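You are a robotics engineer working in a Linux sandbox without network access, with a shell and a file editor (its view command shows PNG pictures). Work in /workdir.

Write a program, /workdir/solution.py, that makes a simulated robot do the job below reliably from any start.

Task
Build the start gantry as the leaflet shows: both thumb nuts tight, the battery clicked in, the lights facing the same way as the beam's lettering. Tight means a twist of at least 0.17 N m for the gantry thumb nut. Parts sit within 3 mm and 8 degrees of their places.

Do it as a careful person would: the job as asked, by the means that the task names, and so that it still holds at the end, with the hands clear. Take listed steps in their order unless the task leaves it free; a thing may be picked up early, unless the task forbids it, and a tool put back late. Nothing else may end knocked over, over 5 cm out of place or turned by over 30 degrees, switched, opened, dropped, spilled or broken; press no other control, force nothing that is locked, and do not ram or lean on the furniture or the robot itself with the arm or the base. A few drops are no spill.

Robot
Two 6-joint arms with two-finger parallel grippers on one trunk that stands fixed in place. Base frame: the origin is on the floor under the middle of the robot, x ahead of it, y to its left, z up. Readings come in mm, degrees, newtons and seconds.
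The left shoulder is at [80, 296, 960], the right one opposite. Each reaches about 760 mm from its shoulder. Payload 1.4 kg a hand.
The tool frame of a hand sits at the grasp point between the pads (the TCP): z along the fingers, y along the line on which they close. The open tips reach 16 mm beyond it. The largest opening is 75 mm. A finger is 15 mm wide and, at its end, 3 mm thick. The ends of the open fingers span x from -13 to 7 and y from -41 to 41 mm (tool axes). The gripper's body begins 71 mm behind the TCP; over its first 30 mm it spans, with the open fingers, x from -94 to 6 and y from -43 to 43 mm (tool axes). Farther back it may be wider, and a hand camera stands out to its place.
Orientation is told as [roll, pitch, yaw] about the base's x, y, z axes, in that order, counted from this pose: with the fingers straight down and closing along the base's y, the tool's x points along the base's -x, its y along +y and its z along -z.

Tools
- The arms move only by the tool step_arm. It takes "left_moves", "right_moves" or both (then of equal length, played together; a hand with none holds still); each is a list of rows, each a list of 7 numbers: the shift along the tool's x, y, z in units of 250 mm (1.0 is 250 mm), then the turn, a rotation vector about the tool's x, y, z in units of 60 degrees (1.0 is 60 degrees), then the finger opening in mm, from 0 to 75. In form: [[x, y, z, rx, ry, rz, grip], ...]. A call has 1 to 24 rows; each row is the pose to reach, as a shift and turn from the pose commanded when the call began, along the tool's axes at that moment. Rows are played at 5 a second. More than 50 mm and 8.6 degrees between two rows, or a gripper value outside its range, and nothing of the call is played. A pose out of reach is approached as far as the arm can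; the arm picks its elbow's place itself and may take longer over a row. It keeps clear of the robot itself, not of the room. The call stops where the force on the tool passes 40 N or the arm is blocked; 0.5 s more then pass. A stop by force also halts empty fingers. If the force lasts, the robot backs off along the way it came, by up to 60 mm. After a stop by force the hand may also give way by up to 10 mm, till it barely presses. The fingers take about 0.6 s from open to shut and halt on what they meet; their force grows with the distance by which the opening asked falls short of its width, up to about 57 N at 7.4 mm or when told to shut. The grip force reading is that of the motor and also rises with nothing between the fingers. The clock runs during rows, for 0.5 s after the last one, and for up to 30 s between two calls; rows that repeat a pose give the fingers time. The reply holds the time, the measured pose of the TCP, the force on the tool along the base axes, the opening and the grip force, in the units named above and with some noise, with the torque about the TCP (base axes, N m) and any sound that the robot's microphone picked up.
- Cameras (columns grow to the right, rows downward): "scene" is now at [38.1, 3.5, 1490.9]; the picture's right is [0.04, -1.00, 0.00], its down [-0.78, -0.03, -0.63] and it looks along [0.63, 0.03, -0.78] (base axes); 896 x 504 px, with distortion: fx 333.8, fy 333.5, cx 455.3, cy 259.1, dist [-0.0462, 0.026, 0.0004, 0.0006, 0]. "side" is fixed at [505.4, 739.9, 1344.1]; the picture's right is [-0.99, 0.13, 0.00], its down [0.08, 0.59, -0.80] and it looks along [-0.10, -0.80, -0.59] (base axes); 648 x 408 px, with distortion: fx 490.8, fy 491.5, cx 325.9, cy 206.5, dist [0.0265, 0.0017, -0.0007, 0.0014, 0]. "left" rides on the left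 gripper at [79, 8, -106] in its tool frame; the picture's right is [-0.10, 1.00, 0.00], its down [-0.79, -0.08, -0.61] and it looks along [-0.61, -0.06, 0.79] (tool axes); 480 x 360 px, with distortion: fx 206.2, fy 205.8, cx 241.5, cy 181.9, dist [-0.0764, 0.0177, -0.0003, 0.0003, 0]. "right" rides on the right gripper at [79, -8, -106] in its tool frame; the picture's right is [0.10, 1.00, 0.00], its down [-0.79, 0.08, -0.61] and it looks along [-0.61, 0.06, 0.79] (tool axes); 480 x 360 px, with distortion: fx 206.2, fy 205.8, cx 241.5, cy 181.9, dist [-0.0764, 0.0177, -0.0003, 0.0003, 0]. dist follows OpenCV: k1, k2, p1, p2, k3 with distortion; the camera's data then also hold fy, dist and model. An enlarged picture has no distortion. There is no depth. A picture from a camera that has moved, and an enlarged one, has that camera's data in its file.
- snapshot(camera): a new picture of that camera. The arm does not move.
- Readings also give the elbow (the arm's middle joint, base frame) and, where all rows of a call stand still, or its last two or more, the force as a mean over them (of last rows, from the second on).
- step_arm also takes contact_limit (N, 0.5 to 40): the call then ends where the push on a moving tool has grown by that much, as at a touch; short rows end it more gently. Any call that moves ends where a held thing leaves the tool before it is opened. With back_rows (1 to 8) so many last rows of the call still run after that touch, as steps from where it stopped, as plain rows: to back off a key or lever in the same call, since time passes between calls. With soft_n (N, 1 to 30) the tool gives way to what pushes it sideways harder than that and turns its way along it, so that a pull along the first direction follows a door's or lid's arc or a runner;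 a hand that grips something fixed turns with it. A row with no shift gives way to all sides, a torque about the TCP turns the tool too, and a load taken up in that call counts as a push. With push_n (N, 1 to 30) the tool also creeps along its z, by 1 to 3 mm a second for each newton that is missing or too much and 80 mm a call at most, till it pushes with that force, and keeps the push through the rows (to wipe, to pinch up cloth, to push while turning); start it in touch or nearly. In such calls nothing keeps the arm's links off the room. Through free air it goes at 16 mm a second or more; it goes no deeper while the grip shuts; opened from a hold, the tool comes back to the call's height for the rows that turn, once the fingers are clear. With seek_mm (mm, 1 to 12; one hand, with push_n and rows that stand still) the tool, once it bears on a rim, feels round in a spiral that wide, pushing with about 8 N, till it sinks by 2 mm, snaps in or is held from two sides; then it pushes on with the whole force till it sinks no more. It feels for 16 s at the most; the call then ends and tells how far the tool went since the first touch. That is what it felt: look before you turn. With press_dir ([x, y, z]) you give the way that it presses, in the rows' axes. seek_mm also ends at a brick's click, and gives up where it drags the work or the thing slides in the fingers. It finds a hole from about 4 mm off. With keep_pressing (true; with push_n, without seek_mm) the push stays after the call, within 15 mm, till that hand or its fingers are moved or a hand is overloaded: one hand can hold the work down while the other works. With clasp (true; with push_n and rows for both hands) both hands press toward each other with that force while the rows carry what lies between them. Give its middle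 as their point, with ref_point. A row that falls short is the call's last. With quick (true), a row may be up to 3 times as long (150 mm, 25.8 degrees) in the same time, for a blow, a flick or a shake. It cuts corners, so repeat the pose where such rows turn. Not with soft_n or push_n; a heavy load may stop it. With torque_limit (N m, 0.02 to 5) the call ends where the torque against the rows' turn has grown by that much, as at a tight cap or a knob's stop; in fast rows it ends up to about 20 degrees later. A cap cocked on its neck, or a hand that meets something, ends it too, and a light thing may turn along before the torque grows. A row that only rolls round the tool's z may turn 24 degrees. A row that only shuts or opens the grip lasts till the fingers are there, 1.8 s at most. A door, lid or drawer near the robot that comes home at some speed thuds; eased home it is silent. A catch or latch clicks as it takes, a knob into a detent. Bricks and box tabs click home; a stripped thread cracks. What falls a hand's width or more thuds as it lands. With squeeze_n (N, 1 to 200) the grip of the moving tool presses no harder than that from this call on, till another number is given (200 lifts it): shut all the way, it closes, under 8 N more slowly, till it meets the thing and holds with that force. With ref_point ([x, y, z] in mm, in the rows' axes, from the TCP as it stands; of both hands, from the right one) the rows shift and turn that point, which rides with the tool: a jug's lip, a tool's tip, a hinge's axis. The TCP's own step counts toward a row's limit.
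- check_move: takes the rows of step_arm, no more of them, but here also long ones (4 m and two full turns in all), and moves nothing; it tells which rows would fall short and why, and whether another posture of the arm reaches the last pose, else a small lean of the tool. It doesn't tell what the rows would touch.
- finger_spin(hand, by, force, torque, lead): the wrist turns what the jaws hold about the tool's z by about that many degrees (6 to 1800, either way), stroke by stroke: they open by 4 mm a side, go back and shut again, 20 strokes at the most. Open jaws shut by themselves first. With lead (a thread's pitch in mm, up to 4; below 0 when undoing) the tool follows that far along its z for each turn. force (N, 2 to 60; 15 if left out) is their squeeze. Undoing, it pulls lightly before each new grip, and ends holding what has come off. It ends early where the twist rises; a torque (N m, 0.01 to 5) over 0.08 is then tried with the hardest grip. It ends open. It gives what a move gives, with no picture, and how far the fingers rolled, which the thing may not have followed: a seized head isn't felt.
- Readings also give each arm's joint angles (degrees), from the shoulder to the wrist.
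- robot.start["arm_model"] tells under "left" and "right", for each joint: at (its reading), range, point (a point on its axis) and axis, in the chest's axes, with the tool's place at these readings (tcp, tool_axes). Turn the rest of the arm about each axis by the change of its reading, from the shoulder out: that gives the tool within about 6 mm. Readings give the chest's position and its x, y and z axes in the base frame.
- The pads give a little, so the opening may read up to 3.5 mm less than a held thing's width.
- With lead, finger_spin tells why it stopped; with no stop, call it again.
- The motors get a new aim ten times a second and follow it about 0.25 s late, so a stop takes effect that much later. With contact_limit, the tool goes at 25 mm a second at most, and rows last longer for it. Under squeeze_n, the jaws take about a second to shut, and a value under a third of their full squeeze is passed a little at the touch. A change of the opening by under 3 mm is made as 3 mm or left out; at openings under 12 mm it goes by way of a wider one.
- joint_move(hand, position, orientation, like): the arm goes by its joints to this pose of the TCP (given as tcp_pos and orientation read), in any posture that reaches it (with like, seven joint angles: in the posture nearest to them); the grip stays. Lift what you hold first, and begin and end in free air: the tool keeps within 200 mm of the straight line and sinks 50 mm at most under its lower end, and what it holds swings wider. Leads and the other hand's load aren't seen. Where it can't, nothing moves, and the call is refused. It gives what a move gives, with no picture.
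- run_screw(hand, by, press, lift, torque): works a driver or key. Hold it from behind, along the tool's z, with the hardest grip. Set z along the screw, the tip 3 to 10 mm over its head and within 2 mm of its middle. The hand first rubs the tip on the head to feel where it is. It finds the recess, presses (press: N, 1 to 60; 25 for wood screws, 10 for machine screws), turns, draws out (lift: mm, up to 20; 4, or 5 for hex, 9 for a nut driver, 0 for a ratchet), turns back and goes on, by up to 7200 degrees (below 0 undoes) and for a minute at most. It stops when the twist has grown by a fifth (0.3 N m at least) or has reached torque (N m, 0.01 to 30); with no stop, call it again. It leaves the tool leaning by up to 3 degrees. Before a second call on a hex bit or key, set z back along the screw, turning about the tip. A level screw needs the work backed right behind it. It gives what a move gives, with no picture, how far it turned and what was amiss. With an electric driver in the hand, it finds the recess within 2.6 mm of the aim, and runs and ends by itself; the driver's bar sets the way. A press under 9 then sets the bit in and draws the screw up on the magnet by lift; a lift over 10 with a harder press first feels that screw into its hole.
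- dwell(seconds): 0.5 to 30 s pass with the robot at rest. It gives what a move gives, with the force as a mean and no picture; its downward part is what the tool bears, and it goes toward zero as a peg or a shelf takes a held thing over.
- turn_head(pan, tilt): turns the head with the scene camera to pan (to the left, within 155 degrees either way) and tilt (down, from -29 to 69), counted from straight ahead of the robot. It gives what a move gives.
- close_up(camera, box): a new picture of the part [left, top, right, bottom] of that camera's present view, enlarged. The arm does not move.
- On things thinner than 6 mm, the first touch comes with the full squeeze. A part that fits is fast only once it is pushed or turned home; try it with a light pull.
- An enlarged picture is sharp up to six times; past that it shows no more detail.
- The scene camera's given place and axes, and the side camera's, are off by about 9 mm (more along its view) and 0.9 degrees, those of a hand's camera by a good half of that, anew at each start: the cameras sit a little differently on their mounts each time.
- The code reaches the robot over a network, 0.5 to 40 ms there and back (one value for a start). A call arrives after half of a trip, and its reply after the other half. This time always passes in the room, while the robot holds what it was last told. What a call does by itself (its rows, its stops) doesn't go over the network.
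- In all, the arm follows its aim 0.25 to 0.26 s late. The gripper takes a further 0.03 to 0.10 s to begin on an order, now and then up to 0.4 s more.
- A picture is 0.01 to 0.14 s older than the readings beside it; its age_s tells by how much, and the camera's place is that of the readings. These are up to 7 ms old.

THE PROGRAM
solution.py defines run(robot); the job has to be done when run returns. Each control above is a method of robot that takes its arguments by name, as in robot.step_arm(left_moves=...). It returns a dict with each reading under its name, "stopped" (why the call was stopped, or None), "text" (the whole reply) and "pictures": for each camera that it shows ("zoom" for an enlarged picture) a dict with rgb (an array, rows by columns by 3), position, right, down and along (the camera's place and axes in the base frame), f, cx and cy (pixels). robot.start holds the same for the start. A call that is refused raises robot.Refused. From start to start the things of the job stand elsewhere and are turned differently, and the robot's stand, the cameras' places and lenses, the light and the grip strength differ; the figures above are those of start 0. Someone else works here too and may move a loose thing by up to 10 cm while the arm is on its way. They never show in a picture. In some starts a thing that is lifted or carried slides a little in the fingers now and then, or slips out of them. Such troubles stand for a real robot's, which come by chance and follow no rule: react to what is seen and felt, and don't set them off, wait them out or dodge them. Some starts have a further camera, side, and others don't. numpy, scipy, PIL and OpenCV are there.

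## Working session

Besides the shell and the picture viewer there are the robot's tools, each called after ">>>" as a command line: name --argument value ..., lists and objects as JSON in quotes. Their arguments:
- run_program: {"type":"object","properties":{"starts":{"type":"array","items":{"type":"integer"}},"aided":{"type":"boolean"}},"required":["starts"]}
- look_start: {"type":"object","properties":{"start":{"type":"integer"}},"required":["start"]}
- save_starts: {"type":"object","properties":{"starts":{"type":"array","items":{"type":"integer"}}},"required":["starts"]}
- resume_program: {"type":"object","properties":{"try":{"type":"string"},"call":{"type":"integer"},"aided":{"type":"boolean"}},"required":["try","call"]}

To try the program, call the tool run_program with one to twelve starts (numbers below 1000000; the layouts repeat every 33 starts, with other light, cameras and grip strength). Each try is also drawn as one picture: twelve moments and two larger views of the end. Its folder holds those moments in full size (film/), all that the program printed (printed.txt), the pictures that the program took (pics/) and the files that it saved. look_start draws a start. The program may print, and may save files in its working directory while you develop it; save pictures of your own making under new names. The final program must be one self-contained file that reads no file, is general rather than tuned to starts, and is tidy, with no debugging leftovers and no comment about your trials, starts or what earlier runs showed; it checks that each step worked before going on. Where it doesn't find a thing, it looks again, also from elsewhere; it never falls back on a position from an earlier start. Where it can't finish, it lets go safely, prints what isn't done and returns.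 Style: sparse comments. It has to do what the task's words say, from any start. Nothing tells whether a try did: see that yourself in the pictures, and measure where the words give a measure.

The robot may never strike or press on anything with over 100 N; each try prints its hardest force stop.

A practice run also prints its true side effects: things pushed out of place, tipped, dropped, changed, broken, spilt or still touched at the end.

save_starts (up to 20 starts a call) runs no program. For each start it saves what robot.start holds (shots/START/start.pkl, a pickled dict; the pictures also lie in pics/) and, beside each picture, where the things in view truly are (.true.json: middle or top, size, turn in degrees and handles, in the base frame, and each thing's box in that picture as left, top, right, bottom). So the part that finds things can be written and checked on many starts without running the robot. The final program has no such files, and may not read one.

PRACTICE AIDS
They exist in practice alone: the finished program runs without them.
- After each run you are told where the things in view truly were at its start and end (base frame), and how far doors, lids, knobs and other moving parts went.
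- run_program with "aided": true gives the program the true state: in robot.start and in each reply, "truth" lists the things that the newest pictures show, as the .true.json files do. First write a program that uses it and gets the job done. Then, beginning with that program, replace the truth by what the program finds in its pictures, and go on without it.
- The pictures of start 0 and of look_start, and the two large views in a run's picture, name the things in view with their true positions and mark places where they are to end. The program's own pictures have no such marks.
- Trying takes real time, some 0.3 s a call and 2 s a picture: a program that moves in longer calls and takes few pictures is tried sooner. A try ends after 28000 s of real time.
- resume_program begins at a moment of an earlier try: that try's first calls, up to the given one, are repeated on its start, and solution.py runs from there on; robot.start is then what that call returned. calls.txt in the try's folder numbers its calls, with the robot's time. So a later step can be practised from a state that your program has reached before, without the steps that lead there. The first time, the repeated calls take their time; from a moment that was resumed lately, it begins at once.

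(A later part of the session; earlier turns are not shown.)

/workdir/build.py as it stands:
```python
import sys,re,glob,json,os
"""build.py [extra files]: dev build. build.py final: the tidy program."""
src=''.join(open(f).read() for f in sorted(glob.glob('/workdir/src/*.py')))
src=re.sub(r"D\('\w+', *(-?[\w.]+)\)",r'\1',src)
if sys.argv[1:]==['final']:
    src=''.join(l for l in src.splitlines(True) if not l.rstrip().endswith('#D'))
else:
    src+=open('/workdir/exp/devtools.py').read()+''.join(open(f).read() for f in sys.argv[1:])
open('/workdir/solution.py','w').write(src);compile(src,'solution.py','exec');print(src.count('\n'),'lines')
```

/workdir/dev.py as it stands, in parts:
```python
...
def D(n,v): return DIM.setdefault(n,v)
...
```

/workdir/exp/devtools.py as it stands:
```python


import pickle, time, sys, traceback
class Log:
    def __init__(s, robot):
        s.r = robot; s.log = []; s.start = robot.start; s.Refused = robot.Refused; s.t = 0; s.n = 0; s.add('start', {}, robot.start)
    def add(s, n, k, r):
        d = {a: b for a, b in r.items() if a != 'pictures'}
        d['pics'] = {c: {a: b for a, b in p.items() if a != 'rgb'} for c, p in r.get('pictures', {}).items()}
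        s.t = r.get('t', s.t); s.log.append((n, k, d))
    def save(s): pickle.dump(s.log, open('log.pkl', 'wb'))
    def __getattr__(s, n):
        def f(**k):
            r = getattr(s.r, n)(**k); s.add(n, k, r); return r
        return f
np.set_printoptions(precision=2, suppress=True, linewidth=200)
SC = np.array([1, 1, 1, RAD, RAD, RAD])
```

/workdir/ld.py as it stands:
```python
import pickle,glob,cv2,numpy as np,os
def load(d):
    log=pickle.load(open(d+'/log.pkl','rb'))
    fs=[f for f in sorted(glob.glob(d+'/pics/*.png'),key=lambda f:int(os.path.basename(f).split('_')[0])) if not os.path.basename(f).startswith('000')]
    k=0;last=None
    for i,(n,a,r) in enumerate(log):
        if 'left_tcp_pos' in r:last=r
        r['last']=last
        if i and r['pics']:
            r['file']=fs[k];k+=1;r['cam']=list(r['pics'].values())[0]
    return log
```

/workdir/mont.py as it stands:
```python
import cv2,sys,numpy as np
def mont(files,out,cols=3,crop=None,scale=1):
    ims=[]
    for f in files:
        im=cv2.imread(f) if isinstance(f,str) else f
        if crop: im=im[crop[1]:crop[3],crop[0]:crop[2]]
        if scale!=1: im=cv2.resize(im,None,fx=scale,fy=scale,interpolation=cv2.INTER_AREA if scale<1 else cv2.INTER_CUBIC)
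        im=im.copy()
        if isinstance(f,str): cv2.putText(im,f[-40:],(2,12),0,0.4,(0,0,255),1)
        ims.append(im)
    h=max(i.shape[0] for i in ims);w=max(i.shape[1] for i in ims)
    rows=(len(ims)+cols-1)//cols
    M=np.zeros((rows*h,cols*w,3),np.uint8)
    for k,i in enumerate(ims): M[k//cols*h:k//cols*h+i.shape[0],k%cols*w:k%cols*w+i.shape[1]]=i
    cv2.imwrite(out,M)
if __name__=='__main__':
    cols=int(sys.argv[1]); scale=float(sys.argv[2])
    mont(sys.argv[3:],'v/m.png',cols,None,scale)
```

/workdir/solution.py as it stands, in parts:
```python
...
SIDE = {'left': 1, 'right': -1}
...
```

>>> run_program --starts '[3,6,10,11,12,13,14,18,20,24,27,31]' --aided true

```text
start 3: the program ran to its end; ended at 18 s after 25 calls; force stops 0; side effects: none; picture: runs/012_start3/film.png
truly, at the start (base frame, mm): gantry base middle [616.0, 41.0, 820.0], turned 87.0 degrees; gantry beam middle [493.0, 15.0, 751.0], turned 81.0 degrees; truss tower middle [504.0, 228.0, 800.0], turned -63.0 degrees; truss tower middle [636.0, 341.0, 800.0], turned -119.0 degrees; red start light middle [357.0, -188.0, 760.0], turned 9.0 degrees; yellow start light middle [409.0, 73.0, 760.0], turned 163.0 degrees; green start light middle [348.0, -50.0, 760.0], turned -151.0 degrees; chequered flag middle [580.0, -165.0, 784.0], turned 86.0 degrees; gantry thumb nut middle [375.0, 138.0, 746.0], turned -32.0 degrees; gantry thumb nut middle [737.0, 370.0, 746.0], turned -128.0 degrees; block battery middle [437.0, 222.0, 749.0], turned 104.0 degrees
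truly, at the end (base frame, mm): gantry base middle [616.0, 41.0, 820.0], turned 87.0 degrees; gantry beam middle [493.0, 15.0, 751.0], turned 81.0 degrees; truss tower middle [504.0, 228.0, 800.0], turned -63.0 degrees; truss tower middle [636.0, 341.0, 800.0], turned -119.0 degrees; red start light middle [357.0, -188.0, 760.0], turned 9.0 degrees; yellow start light middle [409.0, 73.0, 760.0], turned 163.0 degrees; green start light middle [348.0, -50.0, 760.0], turned -151.0 degrees; chequered flag middle [580.0, -165.0, 784.0], turned 86.0 degrees; gantry thumb nut middle [375.0, 138.0, 746.0], turned -32.0 degrees; gantry thumb nut middle [737.0, 370.0, 746.0], turned -128.0 degrees; block battery middle [437.0, 222.0, 749.0], turned 104.0 degrees

start 6: the program ran to its end; ended at 17 s after 29 calls; force stops 0; side effects: none; picture: runs/012_start6/film.png
truly, at the start (base frame, mm): gantry base middle [518.0, -63.0, 820.0], turned -96.0 degrees; gantry beam middle [289.0, 94.0, 751.0], turned -82.0 degrees; truss tower middle [419.0, 193.0, 800.0], turned -61.0 degrees; truss tower middle [591.0, 362.0, 800.0], turned -74.0 degrees; red start light middle [431.0, -72.0, 760.0], turned 27.0 degrees; yellow start light middle [295.0, -133.0, 760.0], turned 60.0 degrees; green start light middle [499.0, -303.0, 760.0], turned 137.0 degrees; chequered flag middle [324.0, -220.0, 749.0], turned 118.0 degrees; gantry thumb nut middle [283.0, 334.0, 746.0], turned -65.0 degrees; gantry thumb nut middle [471.0, 345.0, 746.0], turned 171.0 degrees; block battery middle [504.0, 140.0, 749.0], turned 103.0 degrees; start gantry leaflet middle [665.0, 78.0, 883.0], turned -90.0 degrees
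truly, at the end (base frame, mm): gantry base middle [518.0, -63.0, 820.0], turned -96.0 degrees; gantry beam middle [289.0, 94.0, 751.0], turned -82.0 degrees; truss tower middle [419.0, 193.0, 800.0], turned -61.0 degrees; truss tower middle [591.0, 362.0, 800.0], turned -74.0 degrees; red start light middle [431.0, -72.0, 760.0], turned 27.0 degrees; yellow start light middle [295.0, -133.0, 760.0], turned 60.0 degrees; green start light middle [499.0, -303.0, 760.0], turned 137.0 degrees; chequered flag middle [324.0, -220.0, 749.0], turned 118.0 degrees; gantry thumb nut middle [283.0, 334.0, 746.0], turned -65.0 degrees; gantry thumb nut middle [471.0, 345.0, 746.0], turned 171.0 degrees; block battery middle [504.0, 140.0, 749.0], turned 103.0 degrees; start gantry leaflet middle [665.0, 78.0, 883.0], turned -90.0 degrees

start 10: the program ran to its end; ended at 17 s after 22 calls; force stops 0; side effects: none; picture: runs/012_start10/film.png
truly, at the start (base frame, mm): gantry base middle [463.0, 5.0, 820.0], turned -90.0 degrees; gantry beam middle [545.0, -112.0, 751.0], turned 94.0 degrees; truss tower middle [444.0, 283.0, 800.0], turned -122.0 degrees; truss tower middle [582.0, 373.0, 800.0], turned -93.0 degrees; red start light middle [578.0, -353.0, 760.0], turned 67.0 degrees; yellow start light middle [361.0, -164.0, 760.0], turned 43.0 degrees; green start light middle [345.0, -51.0, 760.0], turned -148.0 degrees; chequered flag middle [447.0, -192.0, 784.0], turned -6.0 degrees; gantry thumb nut middle [593.0, 111.0, 746.0], turned -173.0 degrees; gantry thumb nut middle [464.0, 365.0, 746.0], turned -139.0 degrees; block battery middle [358.0, 31.0, 749.0], turned 124.0 degrees; start gantry leaflet middle [704.0, 57.0, 883.0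], turned -92.0 degrees
truly, at the end (base frame, mm): gantry base middle [463.0, 5.0, 820.0], turned -90.0 degrees; gantry beam middle [545.0, -112.0, 751.0], turned 94.0 degrees; truss tower middle [444.0, 283.0, 800.0], turned -122.0 degrees; truss tower middle [582.0, 373.0, 800.0], turned -93.0 degrees; red start light middle [578.0, -353.0, 760.0], turned 67.0 degrees; yellow start light middle [361.0, -164.0, 760.0], turned 43.0 degrees; green start light middle [345.0, -51.0, 760.0], turned -148.0 degrees; chequered flag middle [447.0, -192.0, 784.0], turned -6.0 degrees; gantry thumb nut middle [593.0, 111.0, 746.0], turned -173.0 degrees; gantry thumb nut middle [464.0, 365.0, 746.0], turned -139.0 degrees; block battery middle [358.0, 31.0, 749.0], turned 124.0 degrees; start gantry leaflet middle [704.0, 57.0, 883.0], turned -92.0 degrees

start 11: the program ran to its end; ended at 17 s after 29 calls; force stops 0; side effects: none; picture: runs/012_start11/film.png
truly, at the start (base frame, mm): gantry base middle [549.0, 85.0, 820.0], turned -93.0 degrees; gantry beam middle [423.0, 82.0, 751.0], turned -83.0 degrees; truss tower middle [564.0, 325.0, 800.0], turned -66.0 degrees; truss tower middle [509.0, 298.0, 800.0], turned -50.0 degrees; red start light middle [537.0, -212.0, 752.0], turned 154.0 degrees; yellow start light middle [351.0, -154.0, 760.0], turned 118.0 degrees; green start light middle [518.0, -146.0, 760.0], turned -112.0 degrees; chequered flag middle [441.0, -321.0, 784.0], turned -50.0 degrees; gantry thumb nut middle [324.0, 174.0, 746.0], turned -165.0 degrees; gantry thumb nut middle [352.0, 260.0, 746.0], turned 151.0 degrees; block battery middle [421.0, 332.0, 749.0], turned 76.0 degrees
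truly, at the end (base frame, mm): gantry base middle [549.0, 85.0, 820.0], turned -93.0 degrees; gantry beam middle [423.0, 82.0, 751.0], turned -83.0 degrees; truss tower middle [564.0, 325.0, 800.0], turned -66.0 degrees; truss tower middle [509.0, 298.0, 800.0], turned -50.0 degrees; red start light middle [537.0, -212.0, 752.0], turned 154.0 degrees; yellow start light middle [351.0, -154.0, 760.0], turned 118.0 degrees; green start light middle [518.0, -146.0, 760.0], turned -112.0 degrees; chequered flag middle [441.0, -321.0, 784.0], turned -50.0 degrees; gantry thumb nut middle [324.0, 174.0, 746.0], turned -165.0 degrees; gantry thumb nut middle [352.0, 260.0, 746.0], turned 151.0 degrees; block battery middle [421.0, 332.0, 749.0], turned 76.0 degrees; start gantry leaflet middle [700.0, 48.0, 883.0], turned -86.0 degrees

start 12: the program ran to its end; ended at 17 s after 29 calls; force stops 0; side effects: none; picture: runs/012_start12/film.png
truly, at the start (base frame, mm): gantry base middle [492.0, 30.0, 820.0], turned -85.0 degrees; gantry beam middle [377.0, -29.0, 751.0], turned 90.0 degrees; truss tower middle [490.0, 246.0, 800.0], turned -105.0 degrees; truss tower middle [442.0, 217.0, 800.0], turned -64.0 degrees; red start light middle [433.0, -275.0, 760.0], turned 6.0 degrees; yellow start light middle [452.0, -451.0, 760.0], turned 2.0 degrees; green start light middle [512.0, -233.0, 760.0], turned -93.0 degrees; chequered flag middle [349.0, -281.0, 784.0], turned 163.0 degrees; gantry thumb nut middle [310.0, 351.0, 746.0], turned 122.0 degrees; gantry thumb nut middle [306.0, 163.0, 746.0], turned 65.0 degrees; block battery middle [586.0, 113.0, 749.0], turned -141.0 degrees; start gantry leaflet middle [701.0, -8.0, 883.0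], turned -90.0 degrees
truly, at the end (base frame, mm): gantry base middle [492.0, 30.0, 820.0], turned -85.0 degrees; gantry beam middle [377.0, -29.0, 751.0], turned 90.0 degrees; truss tower middle [490.0, 246.0, 800.0], turned -105.0 degrees; truss tower middle [442.0, 217.0, 800.0], turned -64.0 degrees; red start light middle [433.0, -275.0, 760.0], turned 6.0 degrees; yellow start light middle [452.0, -451.0, 760.0], turned 2.0 degrees; green start light middle [512.0, -233.0, 760.0], turned -93.0 degrees; chequered flag middle [349.0, -281.0, 784.0], turned 163.0 degrees; gantry thumb nut middle [310.0, 351.0, 746.0], turned 122.0 degrees; gantry thumb nut middle [306.0, 163.0, 746.0], turned 65.0 degrees; block battery middle [586.0, 113.0, 749.0], turned -141.0 degrees; start gantry leaflet middle [701.0, -8.0, 883.0], turned -90.0 degrees

start 13: the program ran to its end; ended at 18 s after 29 calls; force stops 0; side effects: none; picture: runs/012_start13/film.png
truly, at the start (base frame, mm): gantry base middle [480.0, 41.0, 820.0], turned -91.0 degrees; gantry beam middle [359.0, 151.0, 751.0], turned -110.0 degrees; truss tower middle [528.0, 344.0, 800.0], turned -114.0 degrees; truss tower middle [593.0, 333.0, 800.0], turned -67.0 degrees; red start light middle [569.0, 46.0, 760.0], turned 42.0 degrees; yellow start light middle [374.0, -62.0, 760.0], turned -72.0 degrees; green start light middle [538.0, -245.0, 752.0], turned 100.0 degrees; chequered flag middle [380.0, -153.0, 784.0], turned -103.0 degrees; gantry thumb nut middle [460.0, 360.0, 746.0], turned -146.0 degrees; gantry thumb nut middle [607.0, 432.0, 746.0], turned 69.0 degrees; block battery middle [376.0, 430.0, 749.0], turned -169.0 degrees
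truly, at the end (base frame, mm): gantry base middle [480.0, 41.0, 820.0], turned -91.0 degrees; gantry beam middle [359.0, 151.0, 751.0], turned -110.0 degrees; truss tower middle [528.0, 344.0, 800.0], turned -114.0 degrees; truss tower middle [593.0, 333.0, 800.0], turned -67.0 degrees; red start light middle [569.0, 46.0, 760.0], turned 42.0 degrees; yellow start light middle [374.0, -62.0, 760.0], turned -72.0 degrees; green start light middle [538.0, -245.0, 752.0], turned 100.0 degrees; chequered flag middle [380.0, -153.0, 784.0], turned -103.0 degrees; gantry thumb nut middle [460.0, 360.0, 746.0], turned -146.0 degrees; gantry thumb nut middle [607.0, 432.0, 746.0], turned 69.0 degrees; block battery middle [376.0, 430.0, 749.0], turned -169.0 degrees; start gantry leaflet middle [707.0, 63.0, 883.0], turned -89.0 degrees

start 14: the program ran to its end; ended at 17 s after 29 calls; force stops 0; side effects: none; picture: runs/012_start14/film.png
truly, at the start (base frame, mm): gantry base middle [561.0, 17.0, 820.0], turned 76.0 degrees; gantry beam middle [426.0, 42.0, 751.0], turned -99.0 degrees; truss tower middle [589.0, 280.0, 800.0], turned -64.0 degrees; truss tower middle [527.0, 245.0, 800.0], turned -48.0 degrees; red start light middle [457.0, -287.0, 752.0], turned -138.0 degrees; yellow start light middle [411.0, -146.0, 760.0], turned -86.0 degrees; green start light middle [576.0, -313.0, 752.0], turned 81.0 degrees; chequered flag middle [448.0, -226.0, 784.0], turned -50.0 degrees; gantry thumb nut middle [391.0, 251.0, 746.0], turned 14.0 degrees; gantry thumb nut middle [344.0, 129.0, 746.0], turned -20.0 degrees; block battery middle [493.0, 307.0, 749.0], turned 12.0 degrees
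truly, at the end (base frame, mm): gantry base middle [561.0, 17.0, 820.0], turned 76.0 degrees; gantry beam middle [426.0, 42.0, 751.0], turned -99.0 degrees; truss tower middle [589.0, 280.0, 800.0], turned -64.0 degrees; truss tower middle [527.0, 245.0, 800.0], turned -48.0 degrees; red start light middle [457.0, -287.0, 752.0], turned -138.0 degrees; yellow start light middle [411.0, -146.0, 760.0], turned -86.0 degrees; green start light middle [576.0, -313.0, 752.0], turned 81.0 degrees; chequered flag middle [448.0, -226.0, 784.0], turned -50.0 degrees; gantry thumb nut middle [391.0, 251.0, 746.0], turned 14.0 degrees; gantry thumb nut middle [344.0, 129.0, 746.0], turned -20.0 degrees; block battery middle [493.0, 307.0, 749.0], turned 12.0 degrees

start 18: the program ran to its end; ended at 17 s after 29 calls; force stops 0; side effects: none; picture: runs/012_start18/film.png
truly, at the start (base frame, mm): gantry base middle [422.0, -16.0, 820.0], turned -86.0 degrees; gantry beam middle [240.0, -172.0, 751.0], turned -76.0 degrees; truss tower middle [434.0, 278.0, 800.0], turned -82.0 degrees; truss tower middle [350.0, 251.0, 800.0], turned -86.0 degrees; red start light middle [518.0, -222.0, 760.0], turned 74.0 degrees; yellow start light middle [502.0, -104.0, 760.0], turned -16.0 degrees; green start light middle [431.0, -327.0, 751.0], turned -111.0 degrees; chequered flag middle [408.0, -248.0, 784.0], turned 171.0 degrees; gantry thumb nut middle [238.0, 179.0, 746.0], turned 126.0 degrees; gantry thumb nut middle [644.0, 283.0, 746.0], turned -52.0 degrees; block battery middle [296.0, 77.0, 749.0], turned 120.0 degrees; start gantry leaflet middle [614.0, 23.0, 883.0], turned -89.0 degrees
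truly, at the end (base frame, mm): gantry base middle [422.0, -16.0, 820.0], turned -86.0 degrees; gantry beam middle [240.0, -172.0, 751.0], turned -76.0 degrees; truss tower middle [434.0, 278.0, 800.0], turned -82.0 degrees; truss tower middle [350.0, 251.0, 800.0], turned -86.0 degrees; red start light middle [518.0, -222.0, 760.0], turned 74.0 degrees; yellow start light middle [502.0, -104.0, 760.0], turned -16.0 degrees; green start light middle [431.0, -327.0, 751.0], turned -111.0 degrees; chequered flag middle [408.0, -248.0, 784.0], turned 171.0 degrees; gantry thumb nut middle [238.0, 179.0, 746.0], turned 126.0 degrees; gantry thumb nut middle [644.0, 283.0, 746.0], turned -52.0 degrees; block battery middle [296.0, 77.0, 749.0], turned 120.0 degrees; start gantry leaflet middle [614.0, 23.0, 883.0], turned -89.0 degrees

start 20: the program ran to its end; ended at 19 s after 22 calls; force stops 0; side effects: none; picture: runs/012_start20/film.png
truly, at the start (base frame, mm): gantry base middle [386.0, -65.0, 820.0], turned -88.0 degrees; gantry beam middle [298.0, 25.0, 751.0], turned -94.0 degrees; truss tower middle [374.0, 192.0, 800.0], turned -110.0 degrees; truss tower middle [506.0, 194.0, 800.0], turned -79.0 degrees; red start light middle [497.0, -72.0, 760.0], turned 112.0 degrees; yellow start light middle [252.0, -368.0, 760.0], turned -47.0 degrees; green start light middle [227.0, -317.0, 760.0], turned -167.0 degrees; chequered flag middle [448.0, -323.0, 784.0], turned 73.0 degrees; gantry thumb nut middle [215.0, -92.0, 746.0], turned 36.0 degrees; gantry thumb nut middle [261.0, 211.0, 746.0], turned -8.0 degrees; block battery middle [320.0, 301.0, 749.0], turned 128.0 degrees; start gantry leaflet middle [618.0, -27.0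, 883.0], turned -90.0 degrees
truly, at the end (base frame, mm): gantry base middle [386.0, -65.0, 820.0], turned -88.0 degrees; gantry beam middle [298.0, 25.0, 751.0], turned -94.0 degrees; truss tower middle [374.0, 192.0, 800.0], turned -110.0 degrees; truss tower middle [506.0, 194.0, 800.0], turned -79.0 degrees; red start light middle [497.0, -72.0, 760.0], turned 112.0 degrees; yellow start light middle [252.0, -368.0, 760.0], turned -47.0 degrees; green start light middle [227.0, -317.0, 760.0], turned -167.0 degrees; chequered flag middle [448.0, -323.0, 784.0], turned 73.0 degrees; gantry thumb nut middle [215.0, -92.0, 746.0], turned 36.0 degrees; gantry thumb nut middle [261.0, 211.0, 746.0], turned -8.0 degrees; block battery middle [320.0, 301.0, 749.0], turned 128.0 degrees; start gantry leaflet middle [618.0, -27.0, 883.0], turned -90.0 degrees

start 24: the program ran to its end; ended at 17 s after 29 calls; force stops 0; side effects: none; picture: runs/012_start24/film.png
truly, at the start (base frame, mm): gantry base middle [546.0, -39.0, 820.0], turned -89.0 degrees; gantry beam middle [617.0, 29.0, 751.0], turned -91.0 degrees; truss tower middle [657.0, 205.0, 800.0], turned -117.0 degrees; truss tower middle [525.0, 300.0, 800.0], turned -80.0 degrees; red start light middle [433.0, -206.0, 760.0], turned -110.0 degrees; yellow start light middle [481.0, -476.0, 752.0], turned -9.0 degrees; green start light middle [382.0, -241.0, 760.0], turned 61.0 degrees; chequered flag middle [423.0, -11.0, 784.0], turned -110.0 degrees; gantry thumb nut middle [447.0, 110.0, 746.0], turned -84.0 degrees; gantry thumb nut middle [761.0, 182.0, 746.0], turned -146.0 degrees; block battery middle [433.0, 175.0, 749.0], turned -11.0 degrees
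truly, at the end (base frame, mm): gantry base middle [546.0, -39.0, 820.0], turned -89.0 degrees; gantry beam middle [617.0, 29.0, 751.0], turned -91.0 degrees; truss tower middle [657.0, 205.0, 800.0], turned -117.0 degrees; truss tower middle [525.0, 300.0, 800.0], turned -80.0 degrees; red start light middle [433.0, -206.0, 760.0], turned -110.0 degrees; yellow start light middle [481.0, -476.0, 752.0], turned -9.0 degrees; green start light middle [382.0, -241.0, 760.0], turned 61.0 degrees; chequered flag middle [423.0, -11.0, 784.0], turned -110.0 degrees; gantry thumb nut middle [447.0, 110.0, 746.0], turned -84.0 degrees; gantry thumb nut middle [761.0, 182.0, 746.0], turned -146.0 degrees; block battery middle [433.0, 175.0, 749.0], turned -11.0 degrees; start gantry leaflet middle [739.0, -74.0, 883.0], turned -89.0 degrees

start 27: the program ran to its end; ended at 16 s after 29 calls; force stops 0; side effects: none; picture: runs/012_start27/film.png
truly, at the start (base frame, mm): gantry base middle [484.0, 37.0, 820.0], turned -80.0 degrees; gantry beam middle [359.0, 91.0, 751.0], turned 82.0 degrees; truss tower middle [573.0, 259.0, 800.0], turned -98.0 degrees; truss tower middle [511.0, 310.0, 800.0], turned -52.0 degrees; red start light middle [523.0, -259.0, 760.0], turned -62.0 degrees; yellow start light middle [379.0, -286.0, 760.0], turned -80.0 degrees; green start light middle [406.0, -377.0, 752.0], turned -83.0 degrees; chequered flag middle [434.0, -449.0, 784.0], turned 156.0 degrees; gantry thumb nut middle [345.0, 407.0, 746.0], turned -126.0 degrees; gantry thumb nut middle [444.0, 305.0, 746.0], turned -2.0 degrees; block battery middle [577.0, 158.0, 749.0], turned -79.0 degrees; start gantry leaflet middle [692.0, 24.0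, 883.0], turned -91.0 degrees
truly, at the end (base frame, mm): gantry base middle [484.0, 37.0, 820.0], turned -80.0 degrees; gantry beam middle [359.0, 91.0, 751.0], turned 82.0 degrees; truss tower middle [573.0, 259.0, 800.0], turned -98.0 degrees; truss tower middle [511.0, 310.0, 800.0], turned -52.0 degrees; red start light middle [523.0, -259.0, 760.0], turned -62.0 degrees; yellow start light middle [379.0, -286.0, 760.0], turned -80.0 degrees; green start light middle [406.0, -377.0, 752.0], turned -83.0 degrees; chequered flag middle [434.0, -449.0, 784.0], turned 156.0 degrees; gantry thumb nut middle [345.0, 407.0, 746.0], turned -126.0 degrees; gantry thumb nut middle [444.0, 305.0, 746.0], turned -2.0 degrees; block battery middle [577.0, 158.0, 749.0], turned -79.0 degrees; start gantry leaflet middle [692.0, 24.0, 883.0], turned -91.0 degrees

start 31: the program ran to its end; ended at 18 s after 29 calls; force stops 0; side effects: none; picture: runs/012_start31/film.png
truly, at the start (base frame, mm): gantry base middle [461.0, 50.0, 820.0], turned -76.0 degrees; gantry beam middle [266.0, 170.0, 751.0], turned -99.0 degrees; truss tower middle [596.0, 299.0, 800.0], turned -107.0 degrees; truss tower middle [543.0, 421.0, 800.0], turned -49.0 degrees; red start light middle [463.0, -259.0, 760.0], turned -52.0 degrees; yellow start light middle [311.0, -99.0, 760.0], turned -14.0 degrees; green start light middle [417.0, -382.0, 751.0], turned 155.0 degrees; chequered flag middle [314.0, -259.0, 749.0], turned -141.0 degrees; gantry thumb nut middle [354.0, 183.0, 746.0], turned 93.0 degrees; gantry thumb nut middle [432.0, 319.0, 746.0], turned -43.0 degrees; block battery middle [586.0, 363.0, 749.0], turned 139.0 degrees; start gantry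 leaflet middle [628.0, 37.0, 883.0], turned -88.0 degrees
truly, at the end (base frame, mm): gantry base middle [461.0, 50.0, 820.0], turned -76.0 degrees; gantry beam middle [266.0, 170.0, 751.0], turned -99.0 degrees; truss tower middle [596.0, 299.0, 800.0], turned -107.0 degrees; truss tower middle [543.0, 421.0, 800.0], turned -49.0 degrees; red start light middle [463.0, -259.0, 760.0], turned -52.0 degrees; yellow start light middle [311.0, -99.0, 760.0], turned -14.0 degrees; green start light middle [417.0, -382.0, 751.0], turned 155.0 degrees; chequered flag middle [314.0, -259.0, 749.0], turned -141.0 degrees; gantry thumb nut middle [354.0, 183.0, 746.0], turned 93.0 degrees; gantry thumb nut middle [432.0, 319.0, 746.0], turned -43.0 degrees; block battery middle [586.0, 363.0, 749.0], turned 139.0 degrees; start gantry leaflet middle [628.0, 37.0, 883.0], turned -88.0 degrees
```

```bash
cd /workdir
python3 - <<'E'
from dev import *
log=load('runs/012_start6');th=[r for n,k,r in log if n=='snapshot'][0]['truth']
for t in th: print(t['name'],t['size'],t['yaw'],t['tilt'],t['foot_top_z'],[k for k in t if k not in('name','size','yaw','tilt','centre','foot_top_z')])
ims=[]
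for d in ['runs/012_start6','runs/012_start12','runs/012_start24']:
    log=load(d);ims+=[np.clip(cv2.imread(r['file']).astype(float)**.7*6,0,255).astype(np.uint8) for n,k,r in log if k.get('camera') in SIDE]
mont(ims,'v/m.png',4)
E
```

```text
gantry base [300.0, 70.0, 159.0] -96.0 0 [740.0, 899.0] []
gantry beam [286.0, 26.0, 23.0] -82.0 0 [740.0, 763.0] []
truss tower [24.0, 24.0, 120.0] -61.0 0 [740.0, 860.0] []
truss tower [24.0, 24.0, 120.0] -74.0 0 [740.0, 860.0] []
red start light [24.0, 23.0, 40.0] 27.0 0 [740.0, 780.0] []
yellow start light [24.0, 23.0, 40.0] 60.0 0 [740.0, 780.0] []
green start light [24.0, 23.0, 40.0] 137.0 0 [740.0, 780.0] []
chequered flag [46.0, 18.0, 88.0] 118.0 90 [740.0, 758.0] []
gantry thumb nut [25.0, 25.0, 13.0] -65.0 0 [740.0, 753.0] []
gantry thumb nut [25.0, 25.0, 13.0] 171.0 0 [740.0, 753.0] []
block battery [26.0, 17.0, 46.0] 103.0 90 [740.0, 757.0] []
```

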